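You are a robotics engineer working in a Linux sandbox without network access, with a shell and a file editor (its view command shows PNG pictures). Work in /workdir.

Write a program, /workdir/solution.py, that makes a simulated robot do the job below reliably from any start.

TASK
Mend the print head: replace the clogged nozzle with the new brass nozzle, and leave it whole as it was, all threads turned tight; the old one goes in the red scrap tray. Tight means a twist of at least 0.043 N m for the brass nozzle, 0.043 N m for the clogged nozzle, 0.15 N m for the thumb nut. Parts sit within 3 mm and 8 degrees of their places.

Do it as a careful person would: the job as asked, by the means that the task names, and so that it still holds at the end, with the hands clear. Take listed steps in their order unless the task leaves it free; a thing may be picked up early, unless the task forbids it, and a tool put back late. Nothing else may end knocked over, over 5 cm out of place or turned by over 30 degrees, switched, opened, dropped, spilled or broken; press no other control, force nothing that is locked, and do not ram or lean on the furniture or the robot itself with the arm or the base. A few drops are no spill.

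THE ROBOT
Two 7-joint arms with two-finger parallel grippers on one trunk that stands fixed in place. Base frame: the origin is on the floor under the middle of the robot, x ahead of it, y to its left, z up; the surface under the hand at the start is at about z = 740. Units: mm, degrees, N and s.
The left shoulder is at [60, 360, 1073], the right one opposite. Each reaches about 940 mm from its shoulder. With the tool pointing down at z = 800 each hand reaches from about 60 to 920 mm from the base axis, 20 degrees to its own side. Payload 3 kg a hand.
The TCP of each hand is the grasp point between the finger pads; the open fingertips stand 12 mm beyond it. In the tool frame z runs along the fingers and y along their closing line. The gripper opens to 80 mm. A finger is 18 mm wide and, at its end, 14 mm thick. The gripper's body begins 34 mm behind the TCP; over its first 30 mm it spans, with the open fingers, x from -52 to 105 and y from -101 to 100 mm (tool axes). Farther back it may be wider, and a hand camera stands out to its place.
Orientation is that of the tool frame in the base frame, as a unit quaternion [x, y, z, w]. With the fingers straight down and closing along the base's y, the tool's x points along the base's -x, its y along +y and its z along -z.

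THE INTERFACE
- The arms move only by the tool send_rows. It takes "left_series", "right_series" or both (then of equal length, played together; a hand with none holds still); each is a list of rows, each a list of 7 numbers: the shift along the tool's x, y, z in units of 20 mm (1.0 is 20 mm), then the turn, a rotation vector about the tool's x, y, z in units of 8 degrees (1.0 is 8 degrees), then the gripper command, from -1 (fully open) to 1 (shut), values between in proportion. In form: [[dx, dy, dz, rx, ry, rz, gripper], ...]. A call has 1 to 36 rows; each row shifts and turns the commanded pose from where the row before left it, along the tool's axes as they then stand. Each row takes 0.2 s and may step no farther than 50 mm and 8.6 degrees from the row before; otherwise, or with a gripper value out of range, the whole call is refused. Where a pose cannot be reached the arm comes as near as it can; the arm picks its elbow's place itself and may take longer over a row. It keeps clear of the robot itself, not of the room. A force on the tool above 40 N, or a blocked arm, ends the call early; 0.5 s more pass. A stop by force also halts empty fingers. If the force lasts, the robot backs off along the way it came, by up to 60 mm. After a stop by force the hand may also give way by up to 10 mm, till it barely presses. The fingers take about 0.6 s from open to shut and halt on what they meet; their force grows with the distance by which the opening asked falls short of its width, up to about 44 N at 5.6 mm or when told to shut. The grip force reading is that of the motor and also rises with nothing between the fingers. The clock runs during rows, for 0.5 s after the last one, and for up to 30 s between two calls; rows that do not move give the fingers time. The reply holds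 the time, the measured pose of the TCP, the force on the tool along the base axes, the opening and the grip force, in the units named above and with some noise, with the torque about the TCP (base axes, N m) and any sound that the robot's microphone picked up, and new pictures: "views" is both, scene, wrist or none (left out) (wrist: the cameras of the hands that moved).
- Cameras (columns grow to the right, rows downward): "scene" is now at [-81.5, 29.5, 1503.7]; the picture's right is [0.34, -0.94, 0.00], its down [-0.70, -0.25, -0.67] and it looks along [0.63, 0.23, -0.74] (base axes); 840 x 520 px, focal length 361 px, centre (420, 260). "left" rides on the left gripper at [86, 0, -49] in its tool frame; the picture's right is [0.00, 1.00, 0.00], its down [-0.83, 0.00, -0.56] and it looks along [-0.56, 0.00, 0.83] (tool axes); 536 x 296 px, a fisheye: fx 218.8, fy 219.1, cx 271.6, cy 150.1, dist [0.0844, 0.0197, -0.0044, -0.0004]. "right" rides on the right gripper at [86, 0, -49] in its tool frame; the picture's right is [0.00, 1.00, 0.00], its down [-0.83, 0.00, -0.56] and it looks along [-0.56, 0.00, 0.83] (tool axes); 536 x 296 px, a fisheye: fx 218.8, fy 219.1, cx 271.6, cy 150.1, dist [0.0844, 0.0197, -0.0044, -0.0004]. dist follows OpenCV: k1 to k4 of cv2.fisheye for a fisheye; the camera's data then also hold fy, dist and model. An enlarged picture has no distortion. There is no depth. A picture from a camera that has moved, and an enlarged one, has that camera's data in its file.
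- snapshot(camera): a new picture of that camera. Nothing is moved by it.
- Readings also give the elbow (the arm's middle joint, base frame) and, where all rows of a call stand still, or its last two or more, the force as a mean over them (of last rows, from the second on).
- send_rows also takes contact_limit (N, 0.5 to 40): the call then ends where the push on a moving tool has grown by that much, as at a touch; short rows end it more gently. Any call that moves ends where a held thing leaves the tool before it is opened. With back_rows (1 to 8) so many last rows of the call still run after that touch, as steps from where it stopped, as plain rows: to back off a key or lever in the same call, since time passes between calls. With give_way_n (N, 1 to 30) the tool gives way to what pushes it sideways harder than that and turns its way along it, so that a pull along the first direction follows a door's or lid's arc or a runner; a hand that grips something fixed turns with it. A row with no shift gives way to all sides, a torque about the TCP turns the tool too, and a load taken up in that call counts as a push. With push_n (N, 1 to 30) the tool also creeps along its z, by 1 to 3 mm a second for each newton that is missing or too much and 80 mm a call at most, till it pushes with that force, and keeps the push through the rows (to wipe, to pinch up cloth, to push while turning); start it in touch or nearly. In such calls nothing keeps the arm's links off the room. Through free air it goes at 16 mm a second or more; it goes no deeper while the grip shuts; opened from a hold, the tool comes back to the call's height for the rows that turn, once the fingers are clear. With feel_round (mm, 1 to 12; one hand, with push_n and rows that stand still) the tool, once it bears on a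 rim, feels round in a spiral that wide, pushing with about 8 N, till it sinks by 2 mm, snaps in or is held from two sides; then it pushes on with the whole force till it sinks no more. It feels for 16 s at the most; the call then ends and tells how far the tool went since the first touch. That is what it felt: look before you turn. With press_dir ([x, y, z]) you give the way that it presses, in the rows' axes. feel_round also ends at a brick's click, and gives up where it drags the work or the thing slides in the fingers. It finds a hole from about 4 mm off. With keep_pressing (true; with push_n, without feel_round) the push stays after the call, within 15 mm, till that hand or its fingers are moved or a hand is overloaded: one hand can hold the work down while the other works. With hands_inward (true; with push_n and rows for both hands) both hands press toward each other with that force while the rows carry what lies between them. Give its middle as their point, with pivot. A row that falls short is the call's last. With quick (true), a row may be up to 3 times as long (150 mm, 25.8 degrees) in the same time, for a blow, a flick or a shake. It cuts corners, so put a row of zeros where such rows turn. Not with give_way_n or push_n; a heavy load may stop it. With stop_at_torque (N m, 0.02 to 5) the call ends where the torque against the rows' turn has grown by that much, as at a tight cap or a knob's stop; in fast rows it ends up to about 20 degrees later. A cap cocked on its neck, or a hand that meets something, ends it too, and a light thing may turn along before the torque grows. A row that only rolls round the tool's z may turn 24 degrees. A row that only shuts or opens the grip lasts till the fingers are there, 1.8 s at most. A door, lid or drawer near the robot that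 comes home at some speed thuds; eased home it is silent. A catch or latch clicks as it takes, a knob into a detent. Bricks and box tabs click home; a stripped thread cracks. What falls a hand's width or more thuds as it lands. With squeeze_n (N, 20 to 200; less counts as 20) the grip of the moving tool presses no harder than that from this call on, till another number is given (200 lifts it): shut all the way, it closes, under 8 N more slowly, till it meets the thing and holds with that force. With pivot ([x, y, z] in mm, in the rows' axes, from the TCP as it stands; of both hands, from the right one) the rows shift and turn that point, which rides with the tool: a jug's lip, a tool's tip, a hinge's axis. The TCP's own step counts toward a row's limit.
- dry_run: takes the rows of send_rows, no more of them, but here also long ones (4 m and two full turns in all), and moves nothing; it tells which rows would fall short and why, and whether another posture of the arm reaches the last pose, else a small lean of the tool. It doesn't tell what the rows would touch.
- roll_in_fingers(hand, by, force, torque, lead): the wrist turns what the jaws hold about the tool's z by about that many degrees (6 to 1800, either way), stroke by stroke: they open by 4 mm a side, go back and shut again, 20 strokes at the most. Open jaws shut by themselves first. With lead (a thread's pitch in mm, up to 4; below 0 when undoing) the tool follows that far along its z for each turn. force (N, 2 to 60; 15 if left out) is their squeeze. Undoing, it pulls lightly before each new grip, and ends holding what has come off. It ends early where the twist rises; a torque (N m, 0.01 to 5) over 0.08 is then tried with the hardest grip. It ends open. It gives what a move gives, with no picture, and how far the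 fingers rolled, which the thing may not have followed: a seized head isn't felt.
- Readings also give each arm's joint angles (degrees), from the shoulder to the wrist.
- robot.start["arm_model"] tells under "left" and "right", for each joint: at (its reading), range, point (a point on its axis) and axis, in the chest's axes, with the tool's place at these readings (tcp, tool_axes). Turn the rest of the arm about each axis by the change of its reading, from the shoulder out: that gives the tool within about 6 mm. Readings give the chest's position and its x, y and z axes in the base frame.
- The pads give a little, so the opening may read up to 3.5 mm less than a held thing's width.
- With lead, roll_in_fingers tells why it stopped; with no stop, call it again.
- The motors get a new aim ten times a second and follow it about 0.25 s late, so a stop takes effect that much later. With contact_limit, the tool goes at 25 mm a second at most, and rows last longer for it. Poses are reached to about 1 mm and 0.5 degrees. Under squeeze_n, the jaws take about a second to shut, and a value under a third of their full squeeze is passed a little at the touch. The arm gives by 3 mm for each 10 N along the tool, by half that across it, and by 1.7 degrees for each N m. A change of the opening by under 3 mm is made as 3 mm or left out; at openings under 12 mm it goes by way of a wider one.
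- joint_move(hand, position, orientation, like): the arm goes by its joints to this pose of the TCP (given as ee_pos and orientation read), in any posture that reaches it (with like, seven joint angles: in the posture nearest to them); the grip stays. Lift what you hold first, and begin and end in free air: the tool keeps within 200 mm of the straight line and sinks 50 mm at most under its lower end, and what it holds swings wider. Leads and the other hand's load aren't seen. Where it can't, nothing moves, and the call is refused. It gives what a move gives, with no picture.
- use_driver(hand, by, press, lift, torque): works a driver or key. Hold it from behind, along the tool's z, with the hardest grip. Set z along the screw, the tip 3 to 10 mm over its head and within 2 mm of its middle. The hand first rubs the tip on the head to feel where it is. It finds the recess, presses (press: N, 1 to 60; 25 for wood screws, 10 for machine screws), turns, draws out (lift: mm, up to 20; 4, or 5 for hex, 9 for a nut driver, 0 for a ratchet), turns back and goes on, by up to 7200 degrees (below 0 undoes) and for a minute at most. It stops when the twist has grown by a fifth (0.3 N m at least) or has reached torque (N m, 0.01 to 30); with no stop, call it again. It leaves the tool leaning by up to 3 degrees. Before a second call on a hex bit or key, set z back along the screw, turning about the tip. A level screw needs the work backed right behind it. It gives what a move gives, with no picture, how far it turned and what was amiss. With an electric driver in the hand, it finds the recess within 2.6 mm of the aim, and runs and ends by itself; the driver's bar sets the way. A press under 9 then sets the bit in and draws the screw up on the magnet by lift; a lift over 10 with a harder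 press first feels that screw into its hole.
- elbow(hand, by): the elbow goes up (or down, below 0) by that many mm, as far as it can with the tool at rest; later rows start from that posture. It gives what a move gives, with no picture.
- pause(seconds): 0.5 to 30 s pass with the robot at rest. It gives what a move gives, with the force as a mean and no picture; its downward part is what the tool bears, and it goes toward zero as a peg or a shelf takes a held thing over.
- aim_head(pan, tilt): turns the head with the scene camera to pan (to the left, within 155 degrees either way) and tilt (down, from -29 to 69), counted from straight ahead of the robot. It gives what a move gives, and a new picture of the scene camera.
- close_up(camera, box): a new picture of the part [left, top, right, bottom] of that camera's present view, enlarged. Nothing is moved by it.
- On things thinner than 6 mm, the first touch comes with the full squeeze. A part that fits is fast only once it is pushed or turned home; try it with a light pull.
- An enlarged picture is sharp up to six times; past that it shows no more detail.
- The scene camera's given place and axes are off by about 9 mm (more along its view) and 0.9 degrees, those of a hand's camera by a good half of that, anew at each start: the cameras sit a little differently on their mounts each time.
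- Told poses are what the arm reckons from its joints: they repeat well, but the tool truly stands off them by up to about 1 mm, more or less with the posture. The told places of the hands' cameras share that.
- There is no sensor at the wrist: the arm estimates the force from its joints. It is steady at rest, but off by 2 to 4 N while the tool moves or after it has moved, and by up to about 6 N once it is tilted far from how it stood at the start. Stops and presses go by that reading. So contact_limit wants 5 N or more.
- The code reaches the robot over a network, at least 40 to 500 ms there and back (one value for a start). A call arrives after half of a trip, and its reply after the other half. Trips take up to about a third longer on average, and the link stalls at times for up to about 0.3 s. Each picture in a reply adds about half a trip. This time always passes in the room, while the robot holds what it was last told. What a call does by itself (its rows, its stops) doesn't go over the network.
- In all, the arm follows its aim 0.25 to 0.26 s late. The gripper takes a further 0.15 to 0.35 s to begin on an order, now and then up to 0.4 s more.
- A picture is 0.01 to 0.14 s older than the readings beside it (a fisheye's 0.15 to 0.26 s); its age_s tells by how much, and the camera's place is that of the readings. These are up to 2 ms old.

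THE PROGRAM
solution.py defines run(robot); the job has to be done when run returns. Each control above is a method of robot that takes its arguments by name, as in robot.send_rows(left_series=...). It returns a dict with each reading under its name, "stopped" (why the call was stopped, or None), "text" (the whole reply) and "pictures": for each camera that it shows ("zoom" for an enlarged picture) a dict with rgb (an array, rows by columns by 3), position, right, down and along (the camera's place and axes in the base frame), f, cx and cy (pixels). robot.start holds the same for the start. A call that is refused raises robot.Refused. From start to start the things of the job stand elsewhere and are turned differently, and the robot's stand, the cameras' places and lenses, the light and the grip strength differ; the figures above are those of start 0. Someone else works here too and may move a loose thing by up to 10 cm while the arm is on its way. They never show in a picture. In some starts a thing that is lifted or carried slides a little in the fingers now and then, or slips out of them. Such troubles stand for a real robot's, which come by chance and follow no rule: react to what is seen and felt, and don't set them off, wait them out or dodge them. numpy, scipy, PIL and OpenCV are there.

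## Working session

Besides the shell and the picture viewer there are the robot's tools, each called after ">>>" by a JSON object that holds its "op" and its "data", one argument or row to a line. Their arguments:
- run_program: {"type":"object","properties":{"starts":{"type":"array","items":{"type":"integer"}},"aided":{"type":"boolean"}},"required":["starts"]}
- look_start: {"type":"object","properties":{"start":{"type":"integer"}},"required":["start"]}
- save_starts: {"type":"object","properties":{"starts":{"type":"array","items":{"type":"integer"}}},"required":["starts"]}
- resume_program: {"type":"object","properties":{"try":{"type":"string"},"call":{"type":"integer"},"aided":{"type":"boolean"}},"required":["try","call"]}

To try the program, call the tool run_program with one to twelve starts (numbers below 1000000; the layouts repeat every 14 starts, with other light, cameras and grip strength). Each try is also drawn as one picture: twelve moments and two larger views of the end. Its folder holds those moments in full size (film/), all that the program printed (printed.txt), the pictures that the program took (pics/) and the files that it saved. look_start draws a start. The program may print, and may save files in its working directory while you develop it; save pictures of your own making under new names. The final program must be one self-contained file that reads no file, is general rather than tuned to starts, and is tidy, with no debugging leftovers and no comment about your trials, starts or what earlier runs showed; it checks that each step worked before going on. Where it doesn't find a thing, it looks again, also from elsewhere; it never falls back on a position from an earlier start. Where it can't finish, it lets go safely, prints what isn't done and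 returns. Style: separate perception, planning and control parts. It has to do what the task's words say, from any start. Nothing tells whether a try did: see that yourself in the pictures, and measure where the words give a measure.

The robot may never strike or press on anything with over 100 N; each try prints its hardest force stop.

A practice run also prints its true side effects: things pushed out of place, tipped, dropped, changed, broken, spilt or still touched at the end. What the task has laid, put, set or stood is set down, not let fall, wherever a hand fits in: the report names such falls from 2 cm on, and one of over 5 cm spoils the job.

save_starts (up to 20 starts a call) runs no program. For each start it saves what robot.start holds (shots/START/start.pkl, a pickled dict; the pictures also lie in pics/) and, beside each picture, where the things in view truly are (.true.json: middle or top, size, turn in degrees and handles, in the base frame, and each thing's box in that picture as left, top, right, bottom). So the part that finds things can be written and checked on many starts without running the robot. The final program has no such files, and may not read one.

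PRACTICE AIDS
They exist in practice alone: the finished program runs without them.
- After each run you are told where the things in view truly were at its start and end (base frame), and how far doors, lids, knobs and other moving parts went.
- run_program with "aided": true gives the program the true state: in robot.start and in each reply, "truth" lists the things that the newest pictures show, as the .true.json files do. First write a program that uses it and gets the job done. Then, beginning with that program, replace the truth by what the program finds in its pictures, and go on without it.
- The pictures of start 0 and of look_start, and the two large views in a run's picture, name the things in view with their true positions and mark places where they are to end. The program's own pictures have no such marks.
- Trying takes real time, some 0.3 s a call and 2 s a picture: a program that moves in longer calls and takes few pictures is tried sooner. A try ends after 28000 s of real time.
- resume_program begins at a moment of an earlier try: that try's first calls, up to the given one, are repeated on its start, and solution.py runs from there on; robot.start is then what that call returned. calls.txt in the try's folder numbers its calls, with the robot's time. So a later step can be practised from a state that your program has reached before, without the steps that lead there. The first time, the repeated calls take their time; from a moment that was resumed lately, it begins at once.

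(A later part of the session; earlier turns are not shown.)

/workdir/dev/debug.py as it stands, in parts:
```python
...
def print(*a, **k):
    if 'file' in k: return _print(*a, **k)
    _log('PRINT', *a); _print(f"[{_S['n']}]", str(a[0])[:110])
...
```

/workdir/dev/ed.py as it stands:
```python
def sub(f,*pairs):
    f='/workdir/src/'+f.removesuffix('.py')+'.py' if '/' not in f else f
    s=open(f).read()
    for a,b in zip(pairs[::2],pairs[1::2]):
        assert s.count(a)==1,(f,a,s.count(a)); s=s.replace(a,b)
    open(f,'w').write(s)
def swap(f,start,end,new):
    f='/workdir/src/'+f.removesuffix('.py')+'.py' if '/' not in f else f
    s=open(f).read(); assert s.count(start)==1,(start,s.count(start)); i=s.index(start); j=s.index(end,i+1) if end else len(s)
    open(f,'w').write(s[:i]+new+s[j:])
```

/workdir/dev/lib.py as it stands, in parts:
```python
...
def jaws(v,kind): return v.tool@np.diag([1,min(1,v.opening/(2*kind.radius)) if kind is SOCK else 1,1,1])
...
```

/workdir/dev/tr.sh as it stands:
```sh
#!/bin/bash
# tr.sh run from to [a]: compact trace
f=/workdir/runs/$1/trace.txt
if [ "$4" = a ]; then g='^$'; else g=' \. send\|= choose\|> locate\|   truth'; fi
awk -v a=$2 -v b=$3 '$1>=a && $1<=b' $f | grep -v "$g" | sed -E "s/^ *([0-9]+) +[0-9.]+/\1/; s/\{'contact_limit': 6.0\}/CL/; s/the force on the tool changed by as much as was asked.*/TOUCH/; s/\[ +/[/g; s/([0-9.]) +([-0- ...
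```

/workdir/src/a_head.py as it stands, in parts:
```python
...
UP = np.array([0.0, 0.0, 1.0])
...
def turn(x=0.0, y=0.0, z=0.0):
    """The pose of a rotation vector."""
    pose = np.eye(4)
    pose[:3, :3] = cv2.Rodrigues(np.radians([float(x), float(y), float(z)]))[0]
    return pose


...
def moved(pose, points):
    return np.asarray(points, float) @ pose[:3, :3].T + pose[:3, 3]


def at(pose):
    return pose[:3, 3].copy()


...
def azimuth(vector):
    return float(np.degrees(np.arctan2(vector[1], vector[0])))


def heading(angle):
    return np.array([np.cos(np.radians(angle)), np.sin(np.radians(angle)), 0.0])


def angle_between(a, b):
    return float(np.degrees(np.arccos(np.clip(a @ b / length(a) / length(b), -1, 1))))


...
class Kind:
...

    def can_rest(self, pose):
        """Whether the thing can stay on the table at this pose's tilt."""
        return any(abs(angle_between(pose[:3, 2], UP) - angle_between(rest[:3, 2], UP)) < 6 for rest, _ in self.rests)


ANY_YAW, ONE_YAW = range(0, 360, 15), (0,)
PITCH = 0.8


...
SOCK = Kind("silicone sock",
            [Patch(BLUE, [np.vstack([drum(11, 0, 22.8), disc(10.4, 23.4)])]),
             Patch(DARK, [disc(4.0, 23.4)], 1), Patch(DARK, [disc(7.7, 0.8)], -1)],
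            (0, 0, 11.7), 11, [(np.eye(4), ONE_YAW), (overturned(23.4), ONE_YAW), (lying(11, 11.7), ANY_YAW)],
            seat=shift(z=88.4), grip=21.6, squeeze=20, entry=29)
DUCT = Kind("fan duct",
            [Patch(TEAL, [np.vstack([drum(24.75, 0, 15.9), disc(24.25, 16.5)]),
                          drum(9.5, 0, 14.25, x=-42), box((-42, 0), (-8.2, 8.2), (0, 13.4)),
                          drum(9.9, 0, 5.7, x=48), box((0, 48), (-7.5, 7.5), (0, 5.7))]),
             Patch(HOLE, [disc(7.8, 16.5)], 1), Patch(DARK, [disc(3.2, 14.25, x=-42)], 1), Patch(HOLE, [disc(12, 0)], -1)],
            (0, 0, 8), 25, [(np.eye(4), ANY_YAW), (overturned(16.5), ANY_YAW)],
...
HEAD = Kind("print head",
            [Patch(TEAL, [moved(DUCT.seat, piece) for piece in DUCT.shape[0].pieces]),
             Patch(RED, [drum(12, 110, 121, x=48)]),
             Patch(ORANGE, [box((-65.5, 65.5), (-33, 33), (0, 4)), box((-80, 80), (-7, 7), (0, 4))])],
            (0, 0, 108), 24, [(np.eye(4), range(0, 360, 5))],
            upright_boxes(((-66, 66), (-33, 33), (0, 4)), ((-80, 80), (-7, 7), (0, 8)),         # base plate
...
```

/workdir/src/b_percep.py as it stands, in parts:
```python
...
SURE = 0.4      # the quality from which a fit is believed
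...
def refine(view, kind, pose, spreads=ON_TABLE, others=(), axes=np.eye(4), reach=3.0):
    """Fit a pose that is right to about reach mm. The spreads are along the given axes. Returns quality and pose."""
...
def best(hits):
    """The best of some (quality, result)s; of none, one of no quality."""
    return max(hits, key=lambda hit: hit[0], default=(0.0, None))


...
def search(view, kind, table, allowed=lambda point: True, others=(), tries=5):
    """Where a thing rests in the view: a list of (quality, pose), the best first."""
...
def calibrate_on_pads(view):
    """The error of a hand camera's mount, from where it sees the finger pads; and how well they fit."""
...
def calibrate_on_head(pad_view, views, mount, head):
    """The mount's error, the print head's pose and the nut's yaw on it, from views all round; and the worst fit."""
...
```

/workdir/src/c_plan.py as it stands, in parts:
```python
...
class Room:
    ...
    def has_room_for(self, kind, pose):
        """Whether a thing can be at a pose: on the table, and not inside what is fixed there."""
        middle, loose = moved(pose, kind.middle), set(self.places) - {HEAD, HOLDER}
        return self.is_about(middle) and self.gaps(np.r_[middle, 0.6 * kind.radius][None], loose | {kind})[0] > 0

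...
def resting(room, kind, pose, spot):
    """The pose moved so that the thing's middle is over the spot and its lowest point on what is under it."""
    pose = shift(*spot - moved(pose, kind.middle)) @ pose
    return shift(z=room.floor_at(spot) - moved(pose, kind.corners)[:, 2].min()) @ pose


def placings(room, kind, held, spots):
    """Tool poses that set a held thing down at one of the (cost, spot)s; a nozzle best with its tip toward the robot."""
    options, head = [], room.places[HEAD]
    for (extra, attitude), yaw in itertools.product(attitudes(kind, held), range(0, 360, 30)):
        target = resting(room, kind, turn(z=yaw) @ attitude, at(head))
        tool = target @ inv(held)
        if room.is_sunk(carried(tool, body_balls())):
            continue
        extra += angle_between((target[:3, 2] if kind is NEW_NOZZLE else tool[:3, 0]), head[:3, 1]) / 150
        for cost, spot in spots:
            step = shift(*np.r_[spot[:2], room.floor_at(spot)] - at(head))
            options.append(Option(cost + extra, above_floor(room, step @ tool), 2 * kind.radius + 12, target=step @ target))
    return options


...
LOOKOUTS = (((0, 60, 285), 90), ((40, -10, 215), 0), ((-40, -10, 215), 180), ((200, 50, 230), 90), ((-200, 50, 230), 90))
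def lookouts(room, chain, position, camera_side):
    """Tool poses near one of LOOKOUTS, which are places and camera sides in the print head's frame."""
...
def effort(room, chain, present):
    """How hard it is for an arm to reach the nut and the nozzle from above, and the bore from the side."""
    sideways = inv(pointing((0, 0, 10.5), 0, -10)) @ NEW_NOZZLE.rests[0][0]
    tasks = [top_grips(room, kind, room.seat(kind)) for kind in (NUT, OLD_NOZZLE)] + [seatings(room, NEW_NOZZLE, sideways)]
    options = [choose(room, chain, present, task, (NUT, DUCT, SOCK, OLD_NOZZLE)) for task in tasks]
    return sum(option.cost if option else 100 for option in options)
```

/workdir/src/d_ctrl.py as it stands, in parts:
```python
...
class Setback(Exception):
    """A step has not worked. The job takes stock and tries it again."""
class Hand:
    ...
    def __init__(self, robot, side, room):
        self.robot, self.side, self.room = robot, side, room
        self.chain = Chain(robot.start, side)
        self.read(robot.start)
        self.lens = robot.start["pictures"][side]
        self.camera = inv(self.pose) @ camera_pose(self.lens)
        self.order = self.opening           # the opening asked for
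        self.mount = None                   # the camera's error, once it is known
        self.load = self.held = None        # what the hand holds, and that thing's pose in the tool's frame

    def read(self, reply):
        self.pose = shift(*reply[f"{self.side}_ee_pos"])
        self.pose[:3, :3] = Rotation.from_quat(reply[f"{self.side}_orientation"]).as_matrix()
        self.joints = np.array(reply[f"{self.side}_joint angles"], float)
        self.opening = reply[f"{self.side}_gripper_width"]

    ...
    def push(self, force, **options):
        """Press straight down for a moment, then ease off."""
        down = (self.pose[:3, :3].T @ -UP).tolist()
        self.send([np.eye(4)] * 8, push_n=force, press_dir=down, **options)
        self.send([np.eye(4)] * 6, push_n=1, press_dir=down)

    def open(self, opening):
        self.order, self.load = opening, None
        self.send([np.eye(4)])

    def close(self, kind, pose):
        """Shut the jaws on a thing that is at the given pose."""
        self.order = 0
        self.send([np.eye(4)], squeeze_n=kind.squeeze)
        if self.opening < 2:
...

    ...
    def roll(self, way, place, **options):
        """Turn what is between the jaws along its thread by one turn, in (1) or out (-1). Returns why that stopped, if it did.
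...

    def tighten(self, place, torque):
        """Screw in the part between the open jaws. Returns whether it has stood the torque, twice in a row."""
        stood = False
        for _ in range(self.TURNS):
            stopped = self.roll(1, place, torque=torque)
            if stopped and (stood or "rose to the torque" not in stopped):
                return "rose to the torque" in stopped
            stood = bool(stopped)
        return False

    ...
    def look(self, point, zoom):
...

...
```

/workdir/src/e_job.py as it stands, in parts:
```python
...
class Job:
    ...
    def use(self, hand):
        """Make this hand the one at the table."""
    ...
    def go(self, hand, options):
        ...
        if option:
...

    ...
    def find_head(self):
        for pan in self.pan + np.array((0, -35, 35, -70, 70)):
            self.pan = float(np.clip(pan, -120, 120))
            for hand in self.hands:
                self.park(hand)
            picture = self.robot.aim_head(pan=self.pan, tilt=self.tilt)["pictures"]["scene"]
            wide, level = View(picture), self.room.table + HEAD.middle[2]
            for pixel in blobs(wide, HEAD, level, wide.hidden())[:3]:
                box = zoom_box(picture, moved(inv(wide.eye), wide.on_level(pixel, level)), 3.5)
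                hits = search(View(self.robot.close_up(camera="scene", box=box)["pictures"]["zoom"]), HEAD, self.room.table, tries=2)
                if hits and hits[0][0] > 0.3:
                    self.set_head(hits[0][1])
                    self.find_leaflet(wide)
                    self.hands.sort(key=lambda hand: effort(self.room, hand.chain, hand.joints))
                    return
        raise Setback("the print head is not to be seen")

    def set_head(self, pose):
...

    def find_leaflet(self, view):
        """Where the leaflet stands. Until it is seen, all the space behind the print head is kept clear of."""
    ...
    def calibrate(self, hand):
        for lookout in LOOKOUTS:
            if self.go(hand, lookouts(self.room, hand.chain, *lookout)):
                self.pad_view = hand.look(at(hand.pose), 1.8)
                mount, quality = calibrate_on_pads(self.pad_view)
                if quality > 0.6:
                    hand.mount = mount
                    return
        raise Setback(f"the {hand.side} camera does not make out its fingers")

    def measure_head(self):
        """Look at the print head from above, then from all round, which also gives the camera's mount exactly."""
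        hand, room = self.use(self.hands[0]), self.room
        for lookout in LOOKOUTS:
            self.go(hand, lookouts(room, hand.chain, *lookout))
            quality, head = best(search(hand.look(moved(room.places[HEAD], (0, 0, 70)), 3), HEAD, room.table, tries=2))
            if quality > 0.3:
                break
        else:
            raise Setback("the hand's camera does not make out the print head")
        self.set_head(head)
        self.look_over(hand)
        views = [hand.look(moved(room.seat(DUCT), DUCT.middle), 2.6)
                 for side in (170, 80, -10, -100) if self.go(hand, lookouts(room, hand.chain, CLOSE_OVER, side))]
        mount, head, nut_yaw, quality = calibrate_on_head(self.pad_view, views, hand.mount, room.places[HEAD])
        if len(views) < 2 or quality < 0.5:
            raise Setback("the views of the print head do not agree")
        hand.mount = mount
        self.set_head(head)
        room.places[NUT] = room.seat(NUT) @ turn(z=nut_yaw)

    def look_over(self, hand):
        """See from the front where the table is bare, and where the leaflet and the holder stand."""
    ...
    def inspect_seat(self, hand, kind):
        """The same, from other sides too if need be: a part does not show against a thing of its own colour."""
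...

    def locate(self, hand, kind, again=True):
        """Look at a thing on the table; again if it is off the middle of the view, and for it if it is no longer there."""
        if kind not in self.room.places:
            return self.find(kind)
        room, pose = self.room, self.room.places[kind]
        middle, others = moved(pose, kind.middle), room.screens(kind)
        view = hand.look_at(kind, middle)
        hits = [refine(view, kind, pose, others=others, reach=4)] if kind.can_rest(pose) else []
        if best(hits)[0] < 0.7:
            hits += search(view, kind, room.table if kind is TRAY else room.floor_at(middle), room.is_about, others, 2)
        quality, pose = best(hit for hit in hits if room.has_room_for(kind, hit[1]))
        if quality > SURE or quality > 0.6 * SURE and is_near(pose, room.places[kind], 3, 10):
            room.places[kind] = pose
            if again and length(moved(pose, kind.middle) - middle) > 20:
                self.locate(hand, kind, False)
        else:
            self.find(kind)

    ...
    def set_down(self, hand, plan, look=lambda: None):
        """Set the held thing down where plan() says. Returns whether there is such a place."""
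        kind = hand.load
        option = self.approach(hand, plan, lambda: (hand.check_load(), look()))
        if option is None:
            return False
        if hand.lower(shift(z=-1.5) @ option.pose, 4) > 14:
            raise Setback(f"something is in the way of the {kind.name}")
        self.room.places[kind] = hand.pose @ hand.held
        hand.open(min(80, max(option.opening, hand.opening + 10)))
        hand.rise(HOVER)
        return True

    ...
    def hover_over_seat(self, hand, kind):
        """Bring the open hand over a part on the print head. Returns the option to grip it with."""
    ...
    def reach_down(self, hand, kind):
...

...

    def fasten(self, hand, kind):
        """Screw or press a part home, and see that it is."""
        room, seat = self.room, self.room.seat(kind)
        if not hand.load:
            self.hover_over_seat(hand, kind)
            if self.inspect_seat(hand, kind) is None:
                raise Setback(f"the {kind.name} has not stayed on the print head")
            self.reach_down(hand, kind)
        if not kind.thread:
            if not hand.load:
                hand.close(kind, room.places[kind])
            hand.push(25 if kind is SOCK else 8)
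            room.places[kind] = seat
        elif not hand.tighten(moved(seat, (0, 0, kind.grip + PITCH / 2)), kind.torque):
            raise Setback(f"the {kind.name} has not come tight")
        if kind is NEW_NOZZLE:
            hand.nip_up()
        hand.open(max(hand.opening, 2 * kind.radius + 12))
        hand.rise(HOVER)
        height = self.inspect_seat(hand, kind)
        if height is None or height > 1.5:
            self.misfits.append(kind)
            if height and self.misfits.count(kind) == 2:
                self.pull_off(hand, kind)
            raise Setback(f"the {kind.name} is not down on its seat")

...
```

>>> {"op": "run_program", "data": {
  "starts": [55,56,57,58,60,61,63,65,68,69],
  "aided": true
}}

```text
start 55: the program ran to its end; ended at 1135 s after 409 calls; force stops 0; side effects: none; picture: runs/035_start55/film.png
truly, at the start (base frame, mm): fan duct middle [680.0, 3.0, 846.0], turned -90.0 degrees; brass nozzle middle [588.0, -166.0, 746.0], turned 137.0 degrees; silicone sock middle [680.0, 0.0, 840.0], turned -90.0 degrees; thumb nut middle [680.0, 48.0, 852.0], turned -90.0 degrees; red scrap tray top [629.0, 159.0, 744.0], turned 44.0 degrees; red scrap tray middle [629.0, 159.0, 751.0], turned 44.0 degrees; leaflet middle [870.0, 63.0, 873.0], turned -101.0 degrees
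truly, at the end (base frame, mm): fan duct middle [680.0, 3.0, 846.0], turned -90.0 degrees; brass nozzle middle [680.0, 0.0, 839.0], turned 180.0 degrees; silicone sock middle [680.0, 0.0, 840.0], turned -167.0 degrees; thumb nut middle [680.0, 48.0, 852.0], turned 93.0 degrees; clogged nozzle middle [629.0, 159.0, 751.0], turned 59.0 degrees; red scrap tray top [629.0, 159.0, 744.0], turned 44.0 degrees
[409] The print head is mended.
calls 409 time 1134.5 cpu 22

start 56: the program ran to its end; ended at 90 s after 68 calls; force stops 0; side effects: none; picture: runs/035_start56/film.png
truly, at the start (base frame, mm): fan duct middle [680.0, 103.0, 846.0], turned -90.0 degrees; brass nozzle middle [575.0, 117.0, 746.0], turned -143.0 degrees; silicone sock middle [680.0, 100.0, 840.0], turned -90.0 degrees; thumb nut middle [680.0, 148.0, 852.0], turned -90.0 degrees; red scrap tray top [669.0, 293.0, 744.0], turned -59.0 degrees; leaflet middle [874.0, 108.0, 873.0], turned -90.0 degrees; red scrap tray middle [669.0, 293.0, 751.0], turned -59.0 degrees
truly, at the end (base frame, mm): fan duct middle [680.0, 103.0, 846.0], turned -90.0 degrees; brass nozzle middle [575.0, 117.0, 746.0], turned -143.0 degrees; thumb nut middle [680.0, 148.0, 852.0], turned -90.0 degrees; red scrap tray top [669.0, 293.0, 744.0], turned -59.0 degrees
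[51] Setback: the thumb nut is out of reach
[53] Setback: the thumb nut is out of reach
[55] Setback: the thumb nut is out of reach
[57] Setback: the thumb nut is out of reach
[59] Setback: the thumb nut is out of reach
[61] Setback: the thumb nut is out of reach
[68] Not done: take off the thumb nut; take off the fan duct; take off the silicone sock; take off the clogged nozz
calls 68 time 90.2 cpu 8

start 57: the program ran to its end; ended at 1207 s after 433 calls; force stops 1, the hardest at 40 N; side effects: none; picture: runs/035_start57/film.png
truly, at the start (base frame, mm): fan duct middle [680.0, 53.0, 846.0], turned -90.0 degrees; brass nozzle middle [580.0, -33.0, 746.0], turned -104.0 degrees; thumb nut middle [680.0, 98.0, 852.0], turned -90.0 degrees; red scrap tray top [746.0, 204.0, 744.0], turned 170.0 degrees; red scrap tray middle [746.0, 204.0, 751.0], turned 170.0 degrees
truly, at the end (base frame, mm): fan duct middle [681.0, 53.0, 846.0], turned -90.0 degrees; brass nozzle middle [680.0, 50.0, 839.0], turned -149.0 degrees; thumb nut middle [680.0, 98.0, 852.0], turned 17.0 degrees; clogged nozzle middle [747.0, 205.0, 751.0], turned 149.0 degrees; red scrap tray top [747.0, 204.0, 744.0], turned 170.0 degrees
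[374] Setback: the thumb nut has not come tight
[433] The print head is mended.
calls 433 time 1206.9 cpu 33

start 58: the program ran to its end; ended at 1251 s after 457 calls; force stops 0; side effects: none; picture: runs/035_start58/film.png
truly, at the start (base frame, mm): fan duct middle [680.0, 103.0, 846.0], turned -90.0 degrees; brass nozzle middle [772.0, 28.0, 746.0], turned 20.0 degrees; silicone sock middle [680.0, 100.0, 840.0], turned -90.0 degrees; thumb nut middle [680.0, 148.0, 852.0], turned -90.0 degrees; red scrap tray top [587.0, 240.0, 744.0], turned -88.0 degrees; red scrap tray middle [587.0, 240.0, 751.0], turned -88.0 degrees
truly, at the end (base frame, mm): fan duct middle [680.0, 103.0, 846.0], turned -90.0 degrees; thumb nut middle [680.0, 148.0, 852.0], turned 59.0 degrees; clogged nozzle middle [584.0, 238.0, 751.0], turned 118.0 degrees; red scrap tray top [587.0, 240.0, 744.0], turned -88.0 degrees
[457] The print head is mended.
calls 457 time 1250.5 cpu 36

start 60: the program ran to its end; ended at 1301 s after 473 calls; force stops 0; side effects: none; picture: runs/035_start60/film.png
truly, at the start (base frame, mm): fan duct middle [730.0, 53.0, 846.0], turned -90.0 degrees; brass nozzle middle [798.0, -153.0, 746.0], turned -140.0 degrees; thumb nut middle [730.0, 98.0, 852.0], turned -90.0 degrees; red scrap tray top [851.0, -51.0, 744.0], turned -12.0 degrees
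truly, at the end (base frame, mm): fan duct middle [730.0, 53.0, 846.0], turned -89.0 degrees; brass nozzle middle [730.0, 50.0, 839.0], turned 119.0 degrees; thumb nut middle [730.0, 98.0, 852.0], turned 87.0 degrees; clogged nozzle middle [847.0, -51.0, 751.0], turned 90.0 degrees; red scrap tray top [851.0, -51.0, 744.0], turned -12.0 degrees
[473] The print head is mended.
calls 473 time 1300.8 cpu 45

start 61: the program ran to its end; ended at 1064 s after 415 calls; force stops 0; side effects: none; picture: runs/035_start61/film.png
truly, at the start (base frame, mm): fan duct middle [780.0, 53.0, 846.0], turned -90.0 degrees; brass nozzle middle [659.0, 108.0, 746.0], turned -82.0 degrees; thumb nut middle [780.0, 98.0, 852.0], turned -90.0 degrees; red scrap tray top [765.0, 280.0, 744.0], turned -105.0 degrees; red scrap tray middle [765.0, 280.0, 751.0], turned -105.0 degrees
truly, at the end (base frame, mm): fan duct middle [781.0, 53.0, 846.0], turned -90.0 degrees; brass nozzle middle [780.0, 50.0, 839.0], turned -149.0 degrees; thumb nut middle [780.0, 98.0, 852.0], turned 60.0 degrees; clogged nozzle middle [767.0, 281.0, 751.0], turned 178.0 degrees; red scrap tray top [766.0, 280.0, 744.0], turned -105.0 degrees
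[415] The print head is mended.
calls 415 time 1063.6 cpu 21

start 63: the program ran to its end; ended at 1604 s after 612 calls; force stops 0; side effects: none; picture: runs/035_start63/film.png
truly, at the start (base frame, mm): fan duct middle [680.0, 3.0, 846.0], turned -90.0 degrees; brass nozzle middle [652.0, -235.0, 746.0], turned 96.0 degrees; silicone sock middle [680.0, 0.0, 840.0], turned -90.0 degrees; thumb nut middle [680.0, 48.0, 852.0], turned -90.0 degrees; red scrap tray top [704.0, 260.0, 744.0], turned -89.0 degrees; red scrap tray middle [704.0, 260.0, 751.0], turned -89.0 degrees
truly, at the end (base frame, mm): fan duct middle [681.0, 3.0, 846.0], turned -90.0 degrees; brass nozzle middle [680.0, 0.0, 839.0], turned -172.0 degrees; silicone sock middle [680.0, 0.0, 840.0], turned 72.0 degrees; thumb nut middle [680.0, 48.0, 852.0], turned 16.0 degrees; clogged nozzle middle [708.0, 261.0, 751.0], turned 121.0 degrees; red scrap tray top [705.0, 259.0, 744.0], turned -89.0 degrees
[143] Setback: the silicone sock has slipped out of the fingers
[385] Setback: the silicone sock does not come to lie in a way that lets it be fitted
[432] Setback: the silicone sock has slipped out of the fingers
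[612] The print head is mended.
calls 612 time 1603.9 cpu 353

start 65: the program ran to its end; ended at 1268 s after 455 calls; force stops 0; side effects: none; picture: runs/035_start65/film.png
truly, at the start (base frame, mm): fan duct middle [730.0, 53.0, 846.0], turned -90.0 degrees; thumb nut middle [730.0, 98.0, 852.0], turned -90.0 degrees; red scrap tray top [695.0, 276.0, 744.0], turned -83.0 degrees; red scrap tray middle [695.0, 276.0, 751.0], turned -83.0 degrees
truly, at the end (base frame, mm): fan duct middle [730.0, 53.0, 846.0], turned -90.0 degrees; thumb nut middle [730.0, 98.0, 852.0], turned 80.0 degrees; clogged nozzle middle [698.0, 276.0, 751.0], turned 121.0 degrees; red scrap tray top [695.0, 275.0, 744.0], turned -83.0 degrees
[455] The print head is mended.
calls 455 time 1268.2 cpu 70

start 68: the program ran to its end; ended at 1290 s after 470 calls; force stops 0; side effects: none; picture: runs/035_start68/film.png
truly, at the start (base frame, mm): fan duct middle [730.0, -47.0, 846.0], turned -90.0 degrees; brass nozzle middle [819.0, 24.0, 746.0], turned -93.0 degrees; thumb nut middle [730.0, -2.0, 852.0], turned -90.0 degrees; red scrap tray top [692.0, 146.0, 744.0], turned -67.0 degrees; red scrap tray middle [692.0, 146.0, 751.0], turned -67.0 degrees
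truly, at the end (base frame, mm): fan duct middle [730.0, -47.0, 846.0], turned -90.0 degrees; brass nozzle middle [730.0, -50.0, 839.0], turned 170.0 degrees; thumb nut middle [730.0, -2.0, 852.0], turned -128.0 degrees; clogged nozzle middle [689.0, 137.0, 751.0], turned -27.0 degrees; red scrap tray top [693.0, 146.0, 744.0], turned -67.0 degrees
[470] The print head is mended.
calls 470 time 1290.2 cpu 34

start 69: the program ran to its end; ended at 1144 s after 416 calls; force stops 0; side effects: none; picture: runs/035_start69/film.png
truly, at the start (base frame, mm): fan duct middle [680.0, 3.0, 846.0], turned -90.0 degrees; brass nozzle middle [588.0, -166.0, 746.0], turned 137.0 degrees; silicone sock middle [680.0, 0.0, 840.0], turned -90.0 degrees; thumb nut middle [680.0, 48.0, 852.0], turned -90.0 degrees; red scrap tray top [629.0, 159.0, 744.0], turned 44.0 degrees; red scrap tray middle [629.0, 159.0, 751.0], turned 44.0 degrees; leaflet middle [870.0, 63.0, 873.0], turned -101.0 degrees
truly, at the end (base frame, mm): fan duct middle [680.0, 3.0, 846.0], turned -90.0 degrees; brass nozzle middle [680.0, 0.0, 839.0], turned -162.0 degrees; thumb nut middle [680.0, 48.0, 852.0], turned 53.0 degrees; clogged nozzle middle [630.0, 155.0, 751.0], turned 121.0 degrees; red scrap tray top [629.0, 160.0, 744.0], turned 44.0 degrees
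[416] The print head is mended.
calls 416 time 1143.5 cpu 22
```

```bash
cd /workdir; W=200 dev/tr.sh 035_start56 0 53 | grep -v "> scan\|= scan"; W=200 dev/tr.sh 035_start57 366 378 a | grep -v "= choose"
```

```text
0 > find_head
0  > park left
3  > park right
4   . elbo r 0 {'by': 300} [623.2 -101.7 1127.1] s-180 l0 w 80.0 F [-0.5 0.7 0.6] [20 11 5 96 -1 73 25]
12  = search pic13 head 740.00 -> ((0.46 [632.8 102.5 740.]z[0 0 100]y91) (0.01 [696. -0.6 740.]z[0 0 100]y-78) (0.01 [691.9 -4.8 740.]z[0 0 100]y90) (0.00 [691.8 -19.7 740.]z[0 0 100]y-90))
12  = search pic12 leaflet 739.97 <lambda> -> ((0.77 [725. 119.1 739.9]z[0 0 100]y0) (0.76 [724.5 119.3 739.9]z[0 0 100]y0))
12  = effort <<run_path>.Chain object at 0x7fd107aca7b0> [-6.9 -54.8 0.8 159.3 0.7 75.5 -0.5] -> 2.01
12  = effort <<run_path>.Chain object at 0x7fd107b28f50> [8.1 -54.9 -6.6 159. -5.7 76. 5.8] -> 2.00
12 > measure_head
12  > calibrate right
16   = calibrate_on_pads pic17 -> ([-0. -0.6 2.3 -0. 0. -0.] 0.94)
17  = search pic18 head 739.97 -> ((0.68 [678. 99. 740.1]z[0 0 100]y90) (0.02 [774.7 -14.6 740.]z[0 0 100]y-1) (0.01 [761.9 -3.8 740.]z[0 0 100]y-163) (0.00 [677.8 98.9 740.1]z[0 0 100]y-90))
17  > look_over right
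22   = search pic23 leaflet 740.07 <lambda> -> ((0.81 [779. 105. 740.1]z[0 0 100]y0) (0.31 [817.8 104.2 740.1]z[0 0 100]y12))
22   = search pic23 holder 740.07 is_about .. -> ((0.75 [678.5 -74.7 740.1]z[0 0 100]y91) (0.72 [678.6 -74.8 740.1]z[0 0 100]y91) (0.53 [676.1 -71.4 740.1]z[0 0 100]y-46))
39  . elbo r 0 {'by': 300} [677.8 99.3 910.7] s59 l0 w 80.0 F [-0.4 -0.3 -0.2] [27 53 16 63 -14 66 -197]
44  = calibrate_on_head pic17 (pic30 pic34 pic39 pic45) [-0. -0.6 2.3 -0. 0. -0.] [678. 99. 740.1]z[0 0 100]y90 -> ([0.3 -0.7 2.7 -0. -0.3 -0.1] [679.9 99.8 740.6]z[0 0 100]y90 0.09 0.79)
44 > find tray
48   = search pic49 tray 740.61 <lambda> .. 2 -> ((0.60 [669.2 290.9 740.6]z[0 0 100]y121) (0.39 [650.2 293.5 740.6]z[0 0 100]y-149))
48 > find brass
49  = on_seat pic50 brass [679.9 99.8 820.6]z[0 0 100]y90 -> (-0.89 0.00)
51   = search pic52 brass 740.61 <lambda> .. 2 -> ((0.67 [561. 105. 747.1]z[79 62 0]y-177) (0.01 [598.7 101.5 747.1]z[-63 78 0]y129) (0.01 [588.7 145.9 747.1]z[-28 -96 0]y72))
51 > take_off nut
51  > pull_off right nut
51   > reach_down right nut
51    > hover_over_seat right nut
51    ! hover_over_seat Setback('the thumb nut is out of reach')
51   ! reach_down Setback('the thumb nut is out of reach')
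51  ! pull_off Setback('the thumb nut is out of reach')
51 ! take_off Setback('the thumb nut is out of reach')
51 PRINT Setback: the thumb nut is out of reach
51 > back_off
51 > take_stock
52   = search pic53 tray 740.61  -> ((0.60 [669.3 291. 740.7]z[0 0 100]y121) (0.60 [669.3 291. 740.7]z[0 0 100]y121))
52     located [669.3 291. 740.7]z[0 0 100]y121 truth [669.0, 293.0, 751.0] -59.0 0
53   = search pic54 brass 740.61  -> ((0.68 [561. 105. 747.1]z[79 62 0]y-149) (0.24 [599.8 135. 747.1]z[-80 -60 0]y-116) (0.02 [588.4 145.5 747.1]z[-29 -96 0]y72))
53     located [561. 105. 747.1]z[79 62 0]y-149 truth [575.0, 117.0, 746.0] -143.0 90
53 > take_off nut
53  > pull_off right nut
53   > reach_down right nut
53    > hover_over_seat right nut
53    ! hover_over_seat Setback('the thumb nut is out of reach')
53   ! reach_down Setback('the thumb nut is out of reach')
53  ! pull_off Setback('the thumb nut is out of reach')
53 ! take_off Setback('the thumb nut is out of reach')
53 PRINT Setback: the thumb nut is out of reach
53 > back_off
53 > take_stock
366    . send l 2  [679.2 97.3 899.5] s-180 l0 w 37.7 F [1.2 -0.6 2.4]
366   = hover_over_seat  -> <c0.0 [679.3 97.4 867.7] s-180 l0 w37 q[22,33,1,98,-1,49,24]>
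366   > inspect_seat left nut
367    = on_seat pic368 nut [679.3 97.4 843.9]z[0 0 100]y90 -> (5.21 0.91)
367       truth [680.0, 98.0, 857.0] yaw 44.0 tilt 0
367   = inspect_seat  -> 5.21
367   > reach_down left nut
367    > hover_over_seat left nut
367    = hover_over_seat  -> <c0.0 [679.3 97.4 867.7] s-180 l0 w37 q[22,33,1,98,-1,49,24]>
368     . send l 7 CL [679.4 97.1 872.9] s-180 l0 w 37.7 F [1.6 -2.2 1.9]
369     . send l 5 CL [679.3 97.6 867.7] s-180 l0 w 37.7 F [1.3 -1.1 1.7]
369    = lower left [679.3 97.4 867.7]z[0 0 -100]y-180 1.50 -> 0.01
370   . send l 2  [679.5 98.7 868.] s-164 l0 w 37.7 F [0.7 0.4 0.8]
371   . send l 1  [679.2 97.1 868.1] s-164 l0 w 37.7 F [2.5 0.1 0.4]
372   . roll l 0 {'by': 360, 'lead': 0.8, 'force': 26, 'torque': 0.23} [679.5 97.5 867.7] s15 l-0 w 38.4 F [1. -0.2 1.9] [-4 41 32 97 -27 50 -126]  {'fingers rolled': 360.0, 'strokes': 3}
373   . send l 12  [679.4 97.6 867.3] s-179 l0 w 38.4 F [-0.5 -1.1 2.4]
374   . roll l 0 {'by': 360, 'lead': 0.8, 'force': 26, 'torque': 0.23} [677.2 99.3 866.4] s-20 l-1 w 58.8 F [0.1 -1.6 0.7] [-10 43 38 97 -31 52 -159] the force on the tool passed its limit at 40 N (th
374  ! fasten Setback('the thumb nut has not come tight')
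374 ! put_on Setback('the thumb nut has not come tight')
374 PRINT Setback: the thumb nut has not come tight
374 > back_off
375  . send l 6  [676.5 98.4 901.4] s-20 l-1 w 37.9 F [-1.4 -1.4 1.3]
375 > take_stock
376  . elbo l 0 {'by': 300} [676.6 98.4 901.4] s-20 l-1 w 37.9 F [1.5 -0.9 2.7] [4 34 21 98 -14 51 -169]
377  . send l 36  [627. 54.1 1012.] s160 l0 w 79.9 F [0.8 1.3 -0.8] [31 20 -2 100 0  60 8]
378  . send l 4  [619.4 48.7 1025.1] s-180 l-0 w 79.9 F [0.4 0.1 1.3]
```

```bash
cd /workdir && W=170 dev/tr.sh 035_start63 138 165 | grep -v "descend\|> scan\|= scan\|= pick\|> pick "|head -20; echo ...; W=170 dev/tr.sh 035_start63 290 480 | grep -v "descend\|> scan\|= scan\|= pick\|> pick \|set_down\|elbo\|= search"
```

```text
142   = in_hand pic143 sock [0.2 -0.1 21.5]z[0 1 -100]y45 -> ([0.2 -0.2 21.5]z[0 0 -100]y45 True)
142  > put_aside left
142   > set_down left plan
143   ! set_down Setback('the silicone sock has slipped out of the fingers')
143  ! put_aside Setback('the silicone sock has slipped out of the fingers')
143 ! take_off Setback('the silicone sock has slipped out of the fingers')
143 PRINT Setback: the silicone sock has slipped out of the fingers
143 > back_off
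145 > take_stock
148   = search pic149 tray 740.35  -> ((0.48 [702.4 258.4 740.3]z[0 0 100]y92) (0.48 [702.4 258.4 740.3]z[0 0 100]y92) (0.11 [728.2 248. 740.4]z[0 0 100]y-133))
148     located [702.5 258.5 740.3]z[0 0 100]y92 truth [704.0, 260.0, 751.0] -89.0 0
149     located [599.5 118.9 740.5]z[0 1 100]y-180 truth [597.0, 119.0, 748.0] 0.0 0
150     located [580.3 19.6 739.2]z[0 0 100]y119 truth [580.0, 20.0, 748.0] 74.0 0
151     located [651.1 -216.4 746.8]z[7 -100 0]y83 truth [652.0, -235.0, 746.0] 96.0 90
151 > take_off sock
151  > find sock
152   = on_seat pic153 sock [679.8 -0.5 828.8]z[0 0 100]y90 -> (-0.63 0.00)
154    = search pic155 sock 740.35 <lambda> .. 2 -> ((0.94 [576.2 -106.8 763.8]z[0 0 -100]y-70) (0.74 [576.3 -107. 740.4]z[0 0 100]y-70) (0.26 [585.3 -114.4 751.4]z[-91 4
154 > take_off clogged
154  > pull_off left clogged
...
290   . roll l 0 {'by': 360, 'lead': 0.8, 'force': 26, 'torque': 0.06} [679.8 -0.4 855.1] s-14 l0 w 20.0 F [-1. 0.1 0.2] [4 50 34 84 -32 55 -147]  {'fingers rolled': 360.
294   . roll l 0 {'by': 360, 'lead': 0.8, 'force': 26, 'torque': 0.06} [679.3 -0.8 855.5] s40 l0 w 20.8 F [1.1 -1.3 -0.7] [11 48 25 84 -23 54 -98] the twist at the wrist 
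297   . roll l 0 {'by': 360, 'lead': 0.8, 'force': 26, 'torque': 0.06} [679.7 -0.4 856.1] s173 l0 w 19.7 F [-0.4 -0.9 0.2] [29 44 2 85 -1 51 24] the twist at the wrist ro
302   > inspect_seat left brass
303    = on_seat pic304 brass [679.8 -0.5 820.4]z[0 0 100]y90 -> (0.34 0.94)
303   = inspect_seat  -> 0.34
303 > put_on sock
303  > fetch sock (left right)
303   > pick_anyhow sock (left right)
307         located [575.9 -106.5 763.6]z[0 0 -100]y-68 truth [576.0, -106.0, 752.0] 10.0 180
313      = lower left [573.7 -107.4 758.4]z[32 13 -94]y-158 2 -> -0.34
315  = fetch  -> left
315  > put_aside left left
319    = in_hand pic320 sock [-4.2 -0. -4.]z[34 0 94]y-90 -> ([-4.2 0. -4.]z[34 0 94]y-90 True)
321    = lower left [577.1 -65.2 757.6]z[38 66 -64]y60 4 -> 1.78
324     located [582.9 -55.7 751.4]z[-50 -87 0]y-18 truth [577.0, -65.0, 751.0] 150.0 90
324  > fetch sock (left right)
324   > pick_anyhow sock (left right)
327         located [582.7 -55.9 751.4]z[-50 -87 0]y-55 truth [577.0, -65.0, 751.0] 150.0 90
332      = lower left [575.3 -68.6 756.6]z[38 66 -64]y60 2 -> 0.14
334  = fetch  -> left
334  > put_aside left left
338    = in_hand pic339 sock [5.7 0. 15.4]z[-64 0 -76]y180 -> ([5.7 -0.3 15.4]z[-64 0 -76]y180 True)
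340    = lower left [575.9 -62.6 758.1]z[37 21 -91]y-150 4 -> 1.53
343     located [576.6 -62.2 763.5]z[0 0 -100]y28 truth [577.0, -62.0, 752.0] 18.0 180
343  > fetch sock (left right)
343   > pick_anyhow sock (left right)
347         located [576.6 -62. 763.4]z[0 0 -100]y29 truth [577.0, -62.0, 752.0] 18.0 180
351      = lower left [574.5 -63.2 758.3]z[30 17 -94]y-151 2 -> -0.11
353  = fetch  -> left
353  > put_aside left left
358    = in_hand pic359 sock [-4.2 0. -4.]z[35 0 94]y-180 -> ([-4.2 0. -4.]z[35 0 94]y-180 True)
360    = lower left [577.2 -65.2 757.5]z[38 66 -64]y60 4 -> 1.49
363     located [583.5 -55.3 751.4]z[-50 -87 0]y-71 truth [578.0, -65.0, 751.0] 150.0 90
363  > fetch sock (left right)
363   > pick_anyhow sock (left right)
366         located [583.3 -55.1 751.4]z[-50 -87 0]y-57 truth [578.0, -65.0, 751.0] 150.0 90
372      = lower left [575.9 -67.9 756.6]z[38 66 -64]y60 2 -> 0.54
374  = fetch  -> left
374  > put_aside left left
378    = in_hand pic379 sock [5.1 -0.1 14.9]z[-64 1 -77]y-180 -> ([5.1 -0.1 16.5]z[-64 1 -77]y-180 True)
382    = lower left [575.2 -63.2 758.8]z[37 21 -91]y-150 4 -> 1.60
385     located [577. -62.2 763.7]z[0 0 -100]y31 truth [577.0, -62.0, 752.0] 19.0 180
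385 ! put_on Setback('the silicone sock does not come to lie in a way that lets it be fitted')
385 PRINT Setback: the silicone sock does not come to lie in a way that lets it be fitted
385 > back_off
386 > take_stock
390     located [703.1 259.1 739.9]z[0 0 100]y92 truth [705.0, 259.0, 751.0] -89.0 0
391     located [599.6 118.9 740.5]z[0 1 100]y-180 truth [597.0, 119.0, 748.0] 0.0 0
392     located [577.1 -62.4 763.8]z[0 0 -100]y31 truth [577.0, -62.0, 752.0] 19.0 180
393     located [580.4 19.7 739.2]z[0 0 100]y119 truth [580.0, 20.0, 748.0] 74.0 0
394     located [690.3 251.8 750.9]z[86 51 0]y-139 truth [708.0, 261.0, 751.0] 121.0 90
394 > put_on sock
394  > fetch sock (left right)
394   > pick_anyhow sock (left right)
398         located [577.1 -62.3 763.7]z[0 0 -100]y30 truth [577.0, -62.0, 752.0] 19.0 180
405         located [577.1 -62.2 763.6]z[0 0 -100]y30 truth [577.0, -62.0, 752.0] 19.0 180
410      = lower left [575.1 -63.4 758.5]z[30 17 -94]y-150 2 -> -0.47
412  = fetch  -> left
412  > put_aside left left
416    = in_hand pic417 sock [-3.7 0. -4.5]z[34 0 94]y180 -> ([-3.7 0.1 -4.5]z[34 0 94]y180 True)
420    = lower left [577.2 -65.1 757.]z[38 66 -64]y60 4 -> 1.22
423     located [583.6 -55. 751.4]z[-50 -87 0]y-13 truth [578.0, -65.0, 751.0] 150.0 90
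423  > fetch sock (left right)
423   > pick_anyhow sock (left right)
426         located [583.4 -55.2 751.4]z[-50 -86 0]y-49 truth [578.0, -65.0, 751.0] 150.0 90
429      = lower left [576. -68. 756.6]z[38 66 -64]y60 2 -> -0.96
431  = fetch  -> left
431  > put_aside left left
432  ! put_aside Setback('the silicone sock has slipped out of the fingers')
432 ! put_on Setback('the silicone sock has slipped out of the fingers')
432 PRINT Setback: the silicone sock has slipped out of the fingers
432 > back_off
434 > take_stock
437     located [703.2 259. 739.9]z[0 0 100]y92 truth [705.0, 259.0, 751.0] -89.0 0
438     located [599.8 119. 740.5]z[0 0 100]y-180 truth [597.0, 119.0, 748.0] 0.0 0
439     located [580.5 19.7 739.2]z[0 0 100]y119 truth [580.0, 20.0, 748.0] 74.0 0
440     located [690.4 251.8 750.9]z[86 51 0]y-138 truth [708.0, 261.0, 751.0] 121.0 90
440 > put_on sock
440  > find sock
441   = on_seat pic442 sock [679.8 -0.5 828.8]z[0 0 100]y90 -> (-0.15 0.00)
443  > fetch sock (left right)
443   > pick_anyhow sock (left right)
450         located [632.3 60.4 740.4]z[0 0 100]y35 truth [632.0, 61.0, 752.0] -68.0 0
454      = lower left [631.4 62.6 761.6]z[12 -32 -94]y110 2 -> 0.05
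456  = fetch  -> left
456  > put_aside left left
460    = in_hand pic461 sock [5.1 0. 21.2]z[-35 0 -94]y76 -> ([5.1 -0.3 21.2]z[-35 0 -94]y76 True)
463    = lower left [577.5 -61.6 760.5]z[30 17 -94]y-150 4 -> 1.67
466     located [578.8 -60.3 740.3]z[0 0 100]y135 truth [580.0, -60.0, 752.0] 31.0 0
469       located [579.7 -59.9 740.5]z[0 0 100]y129 truth [580.0, -60.0, 752.0] 31.0 0
475    = lower left [579.8 -59.9 762.1]z[0 0 -100]y-171 2 -> 0.13
477  > seat left sock
478   = in_hand pic479 sock [-0.1 0. 21.7]z[0 0 -100]y60 -> ([-0.1 0. 21.7]z[0 0 -100]y60 True)
```

```bash
cd /workdir && python - <<'EOF'
import glob,re,numpy as np
ok=[];allz=[];un=[]
for f in sorted(glob.glob('runs/02[36]*/trace.txt')+glob.glob('runs/03*/trace.txt')):
    seat=None;zs=[];u=[]
    for l in open(f):
        m=re.search(r'on_seat pic\d+ nut \[\s*([-\d.]+)\s+([-\d.]+)\s+([-\d.]+)',l)
        if m: seat=float(m[3])
        m=re.search(r"\. roll .*'torque': 0.23\} \[\s*([-\d.]+)\s+([-\d.]+)\s+([-\d.]+).* w ([\d.]+) F \[\s*([-\d.]+)\s+([-\d.]+)\s+([-\d.]+)",l)
        if m: zs.append((float(m[3]),'rose' in l,float(m[4])))
    if seat and zs: print(f[5:16],f'tab {seat-103.9:.1f}',' '.join(f"{z-seat:.1f}{'*' if r else ''}" for z,r,w in zs),'w',min(w for *_,w in zs),max(w for *_,w in zs))
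EOF
grep -n "roll" runs/035_start57/calls.txt | tail -12 | head -3; ls runs/035_start57/film | head -14
```

```text
023_start17 tab 740.3 23.1 23.5 23.6 23.3 23.5 23.0 24.3* 24.2* w 38.2 38.5
023_start18 tab 740.1 23.2 22.6 23.0 22.9 24.1 22.7 23.9* 23.6* w 38.2 38.9
023_start22 tab 739.4 23.2 23.1 22.6 22.8 23.1 23.6 24.7* 24.6* w 38.3 38.9
023_start27 tab 740.6 23.4 22.3 22.8 23.7 22.5 24.4 24.6* 23.8* w 38.2 79.8
023_start28 tab 740.9 23.4 22.6 23.8 23.4 22.5 23.4 24.4* 24.2* w 38.2 38.9
026_start42 tab 740.2 23.4 23.4 24.4 23.6 23.7 24.0 24.0* 23.8* w 38.1 38.9
026_start43 tab 740.0 23.9 24.4 23.3 23.2 23.9 23.4 24.9* 25.2* w 38.2 38.8
026_start44 tab 740.4 23.1 23.0 22.4 23.0 22.3 22.6 24.4* 24.6* w 38.2 38.8
026_start46 tab 739.7 23.9 24.6 23.7 23.4 23.5 23.7 23.9* 23.8* w 38.2 38.5
026_start47 tab 741.0 24.5 24.0 24.0 24.6 24.4 24.3 24.8* 24.5* w 38.2 39.0
026_start48 tab 740.9 23.0 23.2 22.9 23.5 23.4 23.6 24.7* 24.5* w 38.2 38.8
026_start49 tab 739.9 23.7 23.9 22.7 22.9 23.3 22.8 23.4* 24.0* w 38.1 38.8
032_start50 tab 739.9 23.2 22.7 23.3 23.5 23.7 23.3 24.3* 24.3* w 38.4 38.6
032_start51 tab 740.8 23.5 24.2 23.2 23.3 23.5 22.8 23.7* 24.1* w 38.1 38.8
032_start52 tab 740.4 23.2 24.1 23.5 23.0 23.1 23.1 23.4* 24.9* w 38.1 38.4
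032_start53 tab 740.3 23.1 23.5 23.6 23.3 22.6 23.9 24.1* 24.3* w 38.3 38.5
032_start59 tab 740.3 23.4 23.2 23.6 23.0 24.6 23.3 24.2* 23.8* w 38.4 38.4
032_start62 tab 740.8 22.8 23.0 22.9 23.1 23.7 23.5 23.9* 24.3* w 38.2 38.9
034_start54 tab 740.7 23.1 23.3 23.0 23.6 23.5 24.0 24.8* 24.4* w 38.3 38.6
035_start55 tab 740.6 23.4 23.1 22.2 24.3 23.4 22.9* 24.2* w 38.4 38.8
035_start57 tab 740.0 23.8 22.5 23.9 23.4 23.5 23.4 24.3* 24.1* w 37.9 58.8
035_start58 tab 740.1 23.3 23.3 23.9 23.2 23.9 23.3 24.4* 24.2* w 38.2 38.8
035_start60 tab 740.6 23.9 23.8 22.8 22.6 23.3 23.7 23.6* 23.6* w 38.1 38.6
035_start61 tab 741.3 23.3 22.6 22.9 23.7 23.1 23.5 24.3* 24.2* w 38.2 38.5
035_start63 tab 740.4 23.0 23.0 22.6 23.9 23.6 24.0 24.2* 24.4* w 38.1 38.6
035_start65 tab 740.4 23.3 24.2 24.1 24.4 23.6 24.2 23.8* 24.6* w 38.2 38.9
035_start68 tab 740.2 22.9 23.0 23.0 23.0 23.2 23.6 24.3* 23.9* w 38.1 38.5
035_start69 tab 740.2 23.7 23.5 22.8 23.6 23.1 23.8 24.0* 24.3* w 38.1 58.6
267:267 752.6 s roll_in_fingers
269:269 776.1 s roll_in_fingers
271:271 807.2 s roll_in_fingers
00_0s.png
01_25s.png
02_54s.png
03_84s.png
04_159s.png
05_283s.png
06_371s.png
07_476s.png
08_596s.png
09_756s.png
10_998s.png
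11_1207s.png
```

```bash
cd /workdir && grep -B3 -A4 "roll.* w 58" runs/035_start69/trace.txt | cut -c1-230; cat > /tmp/e.py <<'EOF'
exec(open('/workdir/dev/ed.py').read())
sub('d_ctrl','''    def tighten(self, place, torque):
        """Screw in the part between the open jaws. Returns whether it has stood the torque, twice in a row."""
        stood = False
        for _ in range(self.TURNS):
            stopped = self.roll(1, place, torque=torque)
''','''    def tighten(self, place, height, torque):
        """Screw in the part between the open jaws from a height. Returns whether it has stood the torque, twice in a row."""
        stood = False
        for count in range(self.TURNS):
            stopped = self.roll(1, place + UP * max(height - count * PITCH, 0.7), torque=torque)
''')
swap('e_job','    def fasten(self','        if kind is NEW_NOZZLE:\n            hand.nip_up','''    def fasten(self, hand, kind):
        """Screw or press a part home, and see that it is."""
        room, seat, height = self.room, self.room.seat(kind), 0
        if not hand.load:
            self.hover_over_seat(hand, kind)
            height = self.inspect_seat(hand, kind)
            if height is None:
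                raise Setback(f"the {kind.name} has not stayed on the print head")
            self.reach_down(hand, kind)
        if not kind.thread:
            if not hand.load:
                hand.close(kind, room.places[kind])
            hand.push(25 if kind is SOCK else 8)
            room.places[kind] = seat
        elif not hand.tighten(moved(seat, (0, 0, kind.grip)), min(height, kind.thread), kind.torque):
            raise Setback(f"the {kind.name} has not come tight")
''')
# hand choice after the hand camera has seen the head
sub('e_job','''                    self.find_leaflet(wide)
                    self.hands.sort(key=lambda hand: effort(self.room, hand.chain, hand.joints))
''','''                    self.find_leaflet(wide)
''','''                self.pad_view = hand.look(at(hand.pose), 1.8)
                mount, quality = calibrate_on_pads(self.pad_view)
''','''                hand.pad_view = hand.look(at(hand.pose), 1.8)
                mount, quality = calibrate_on_pads(hand.pad_view)
''','calibrate_on_head(self.pad_view','calibrate_on_head(hand.pad_view')
swap('e_job','    def measure_head(self):','        views = [hand.look(moved(room.seat(DUCT)','''    def use_best_hand(self):
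        self.hands.sort(key=lambda hand: effort(self.room, hand.chain, hand.joints))
        return self.use(self.hands[0])

    def measure_head(self):
        """Look at the print head from above, then from all round, which also gives the camera's mount exactly."""
        hand, room = self.use_best_hand(), self.room
        for lookout in LOOKOUTS:
            self.go(hand, lookouts(room, hand.chain, *lookout))
            quality, head = best(search(hand.look(moved(room.places[HEAD], (0, 0, 70)), 3), HEAD, room.table, tries=2))
            if quality > 0.3:
                break
        else:
            raise Setback("the hand's camera does not make out the print head")
        self.set_head(head)
        self.look_over(hand)
        hand = self.use_best_hand()
''')
sub('d_ctrl',"""        self.mount = None                   # the camera's error, once it is known
""","""        self.mount = self.pad_view = None   # the camera's error, once it is known, and the view that told it
""")
# settling
sub('c_plan','''def placings(room, kind, held, spots):''','''def settled(room, kind, pose):
    """The pose that a thing tips into when it is let go on the table."""
    tilt, middle = angle_between(pose[:3, 2], UP), moved(pose, kind.middle)
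    tip = min((angle_between(rest[:3, 2], UP) - tilt for rest, _ in kind.rests), key=abs)
    return resting(room, kind, turn(*tip * heading(azimuth(pose[:3, 2]) + 90)) @ pose, middle)


def placings(room, kind, held, spots):''')
sub('e_job','''        self.room.places[kind] = hand.pose @ hand.held
''','''        self.room.places[kind] = settled(self.room, kind, hand.pose @ hand.held)
''','''        hits = [refine(view, kind, pose, others=others, reach=4)] if kind.can_rest(pose) else []
''','''        hits = [refine(view, kind, pose, others=others, reach=4)]
''','''        quality, pose = best(hit for hit in hits if room.has_room_for(kind, hit[1]))
        if quality > SURE or''','''        hits = [(quality - 0.1 * (hit[:3, 2] @ pose[:3, 2] < -0.5), hit) for quality, hit in hits if room.has_room_for(kind, hit)]
        quality, pose = best(hits)
        if quality > SURE or''')
swap('a_head','\n    def can_rest(','\n\nANY_YAW,','')
EOF
python /tmp/e.py; grep -n "can_rest" src/*; sed -n '/def __post_init__/,/^PITCH/p' src/a_head.py
```

```text
 367  931.9    = lower left [679.5  47.4 867.9]z[   0    0 -100]y-180 1.50 -> -0.51 
 368  932.8    . send l 1  [679.5  47.4 867.8] s-180 l-0 w 37.8 F [-0.2  0.8 -1.1]  
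 369  933.9   . send l 2  [679.4  47.7 867.4] s-165 l-0 w 37.8 F [ 0.7 -0.4 -0.1]  
 370  960.1   . roll l 0 {'by': 360, 'lead': 0.8, 'force': 26, 'torque': 0.23} [680.3  47.8 867.8] s15 l-0 w 58.6 F [-0.2 -1.2  0. ] [   1   44   31   91  -27   52 -123]  {'fingers rolled': 360.0, 'strokes': 3}
 371  963.5   . send l 12  [680.7  48.2 867.7] s-179 l-0 w 37.4 F [-0.4 -0.6 -2. ]  
 372  964.4   . send l 1  [679.7  46.9 867.7] s-180 l-0 w 37.4 F [-0.3  0.4 -1.2]  
 373  965.3   . send l 1  [679.3  47.  867.8] s-179 l0 w 37.4 F [-0.3 -0.8 -0.9]  
 374  966.2   . send l 1  [679.6  48.5 869.2] s-179 l0 w 37.4 F [ 0.5  0.3 -0.3]  
    def __post_init__(self):
        self.corners = np.vstack([piece for patch in self.shape for piece in patch.pieces])
        if self.solids is None:
            self.solids = [(np.eye(4), *np.c_[self.corners.min(axis=0), self.corners.max(axis=0)])]


ANY_YAW, ONE_YAW = range(0, 360, 15), (0,)
PITCH = 0.8
```

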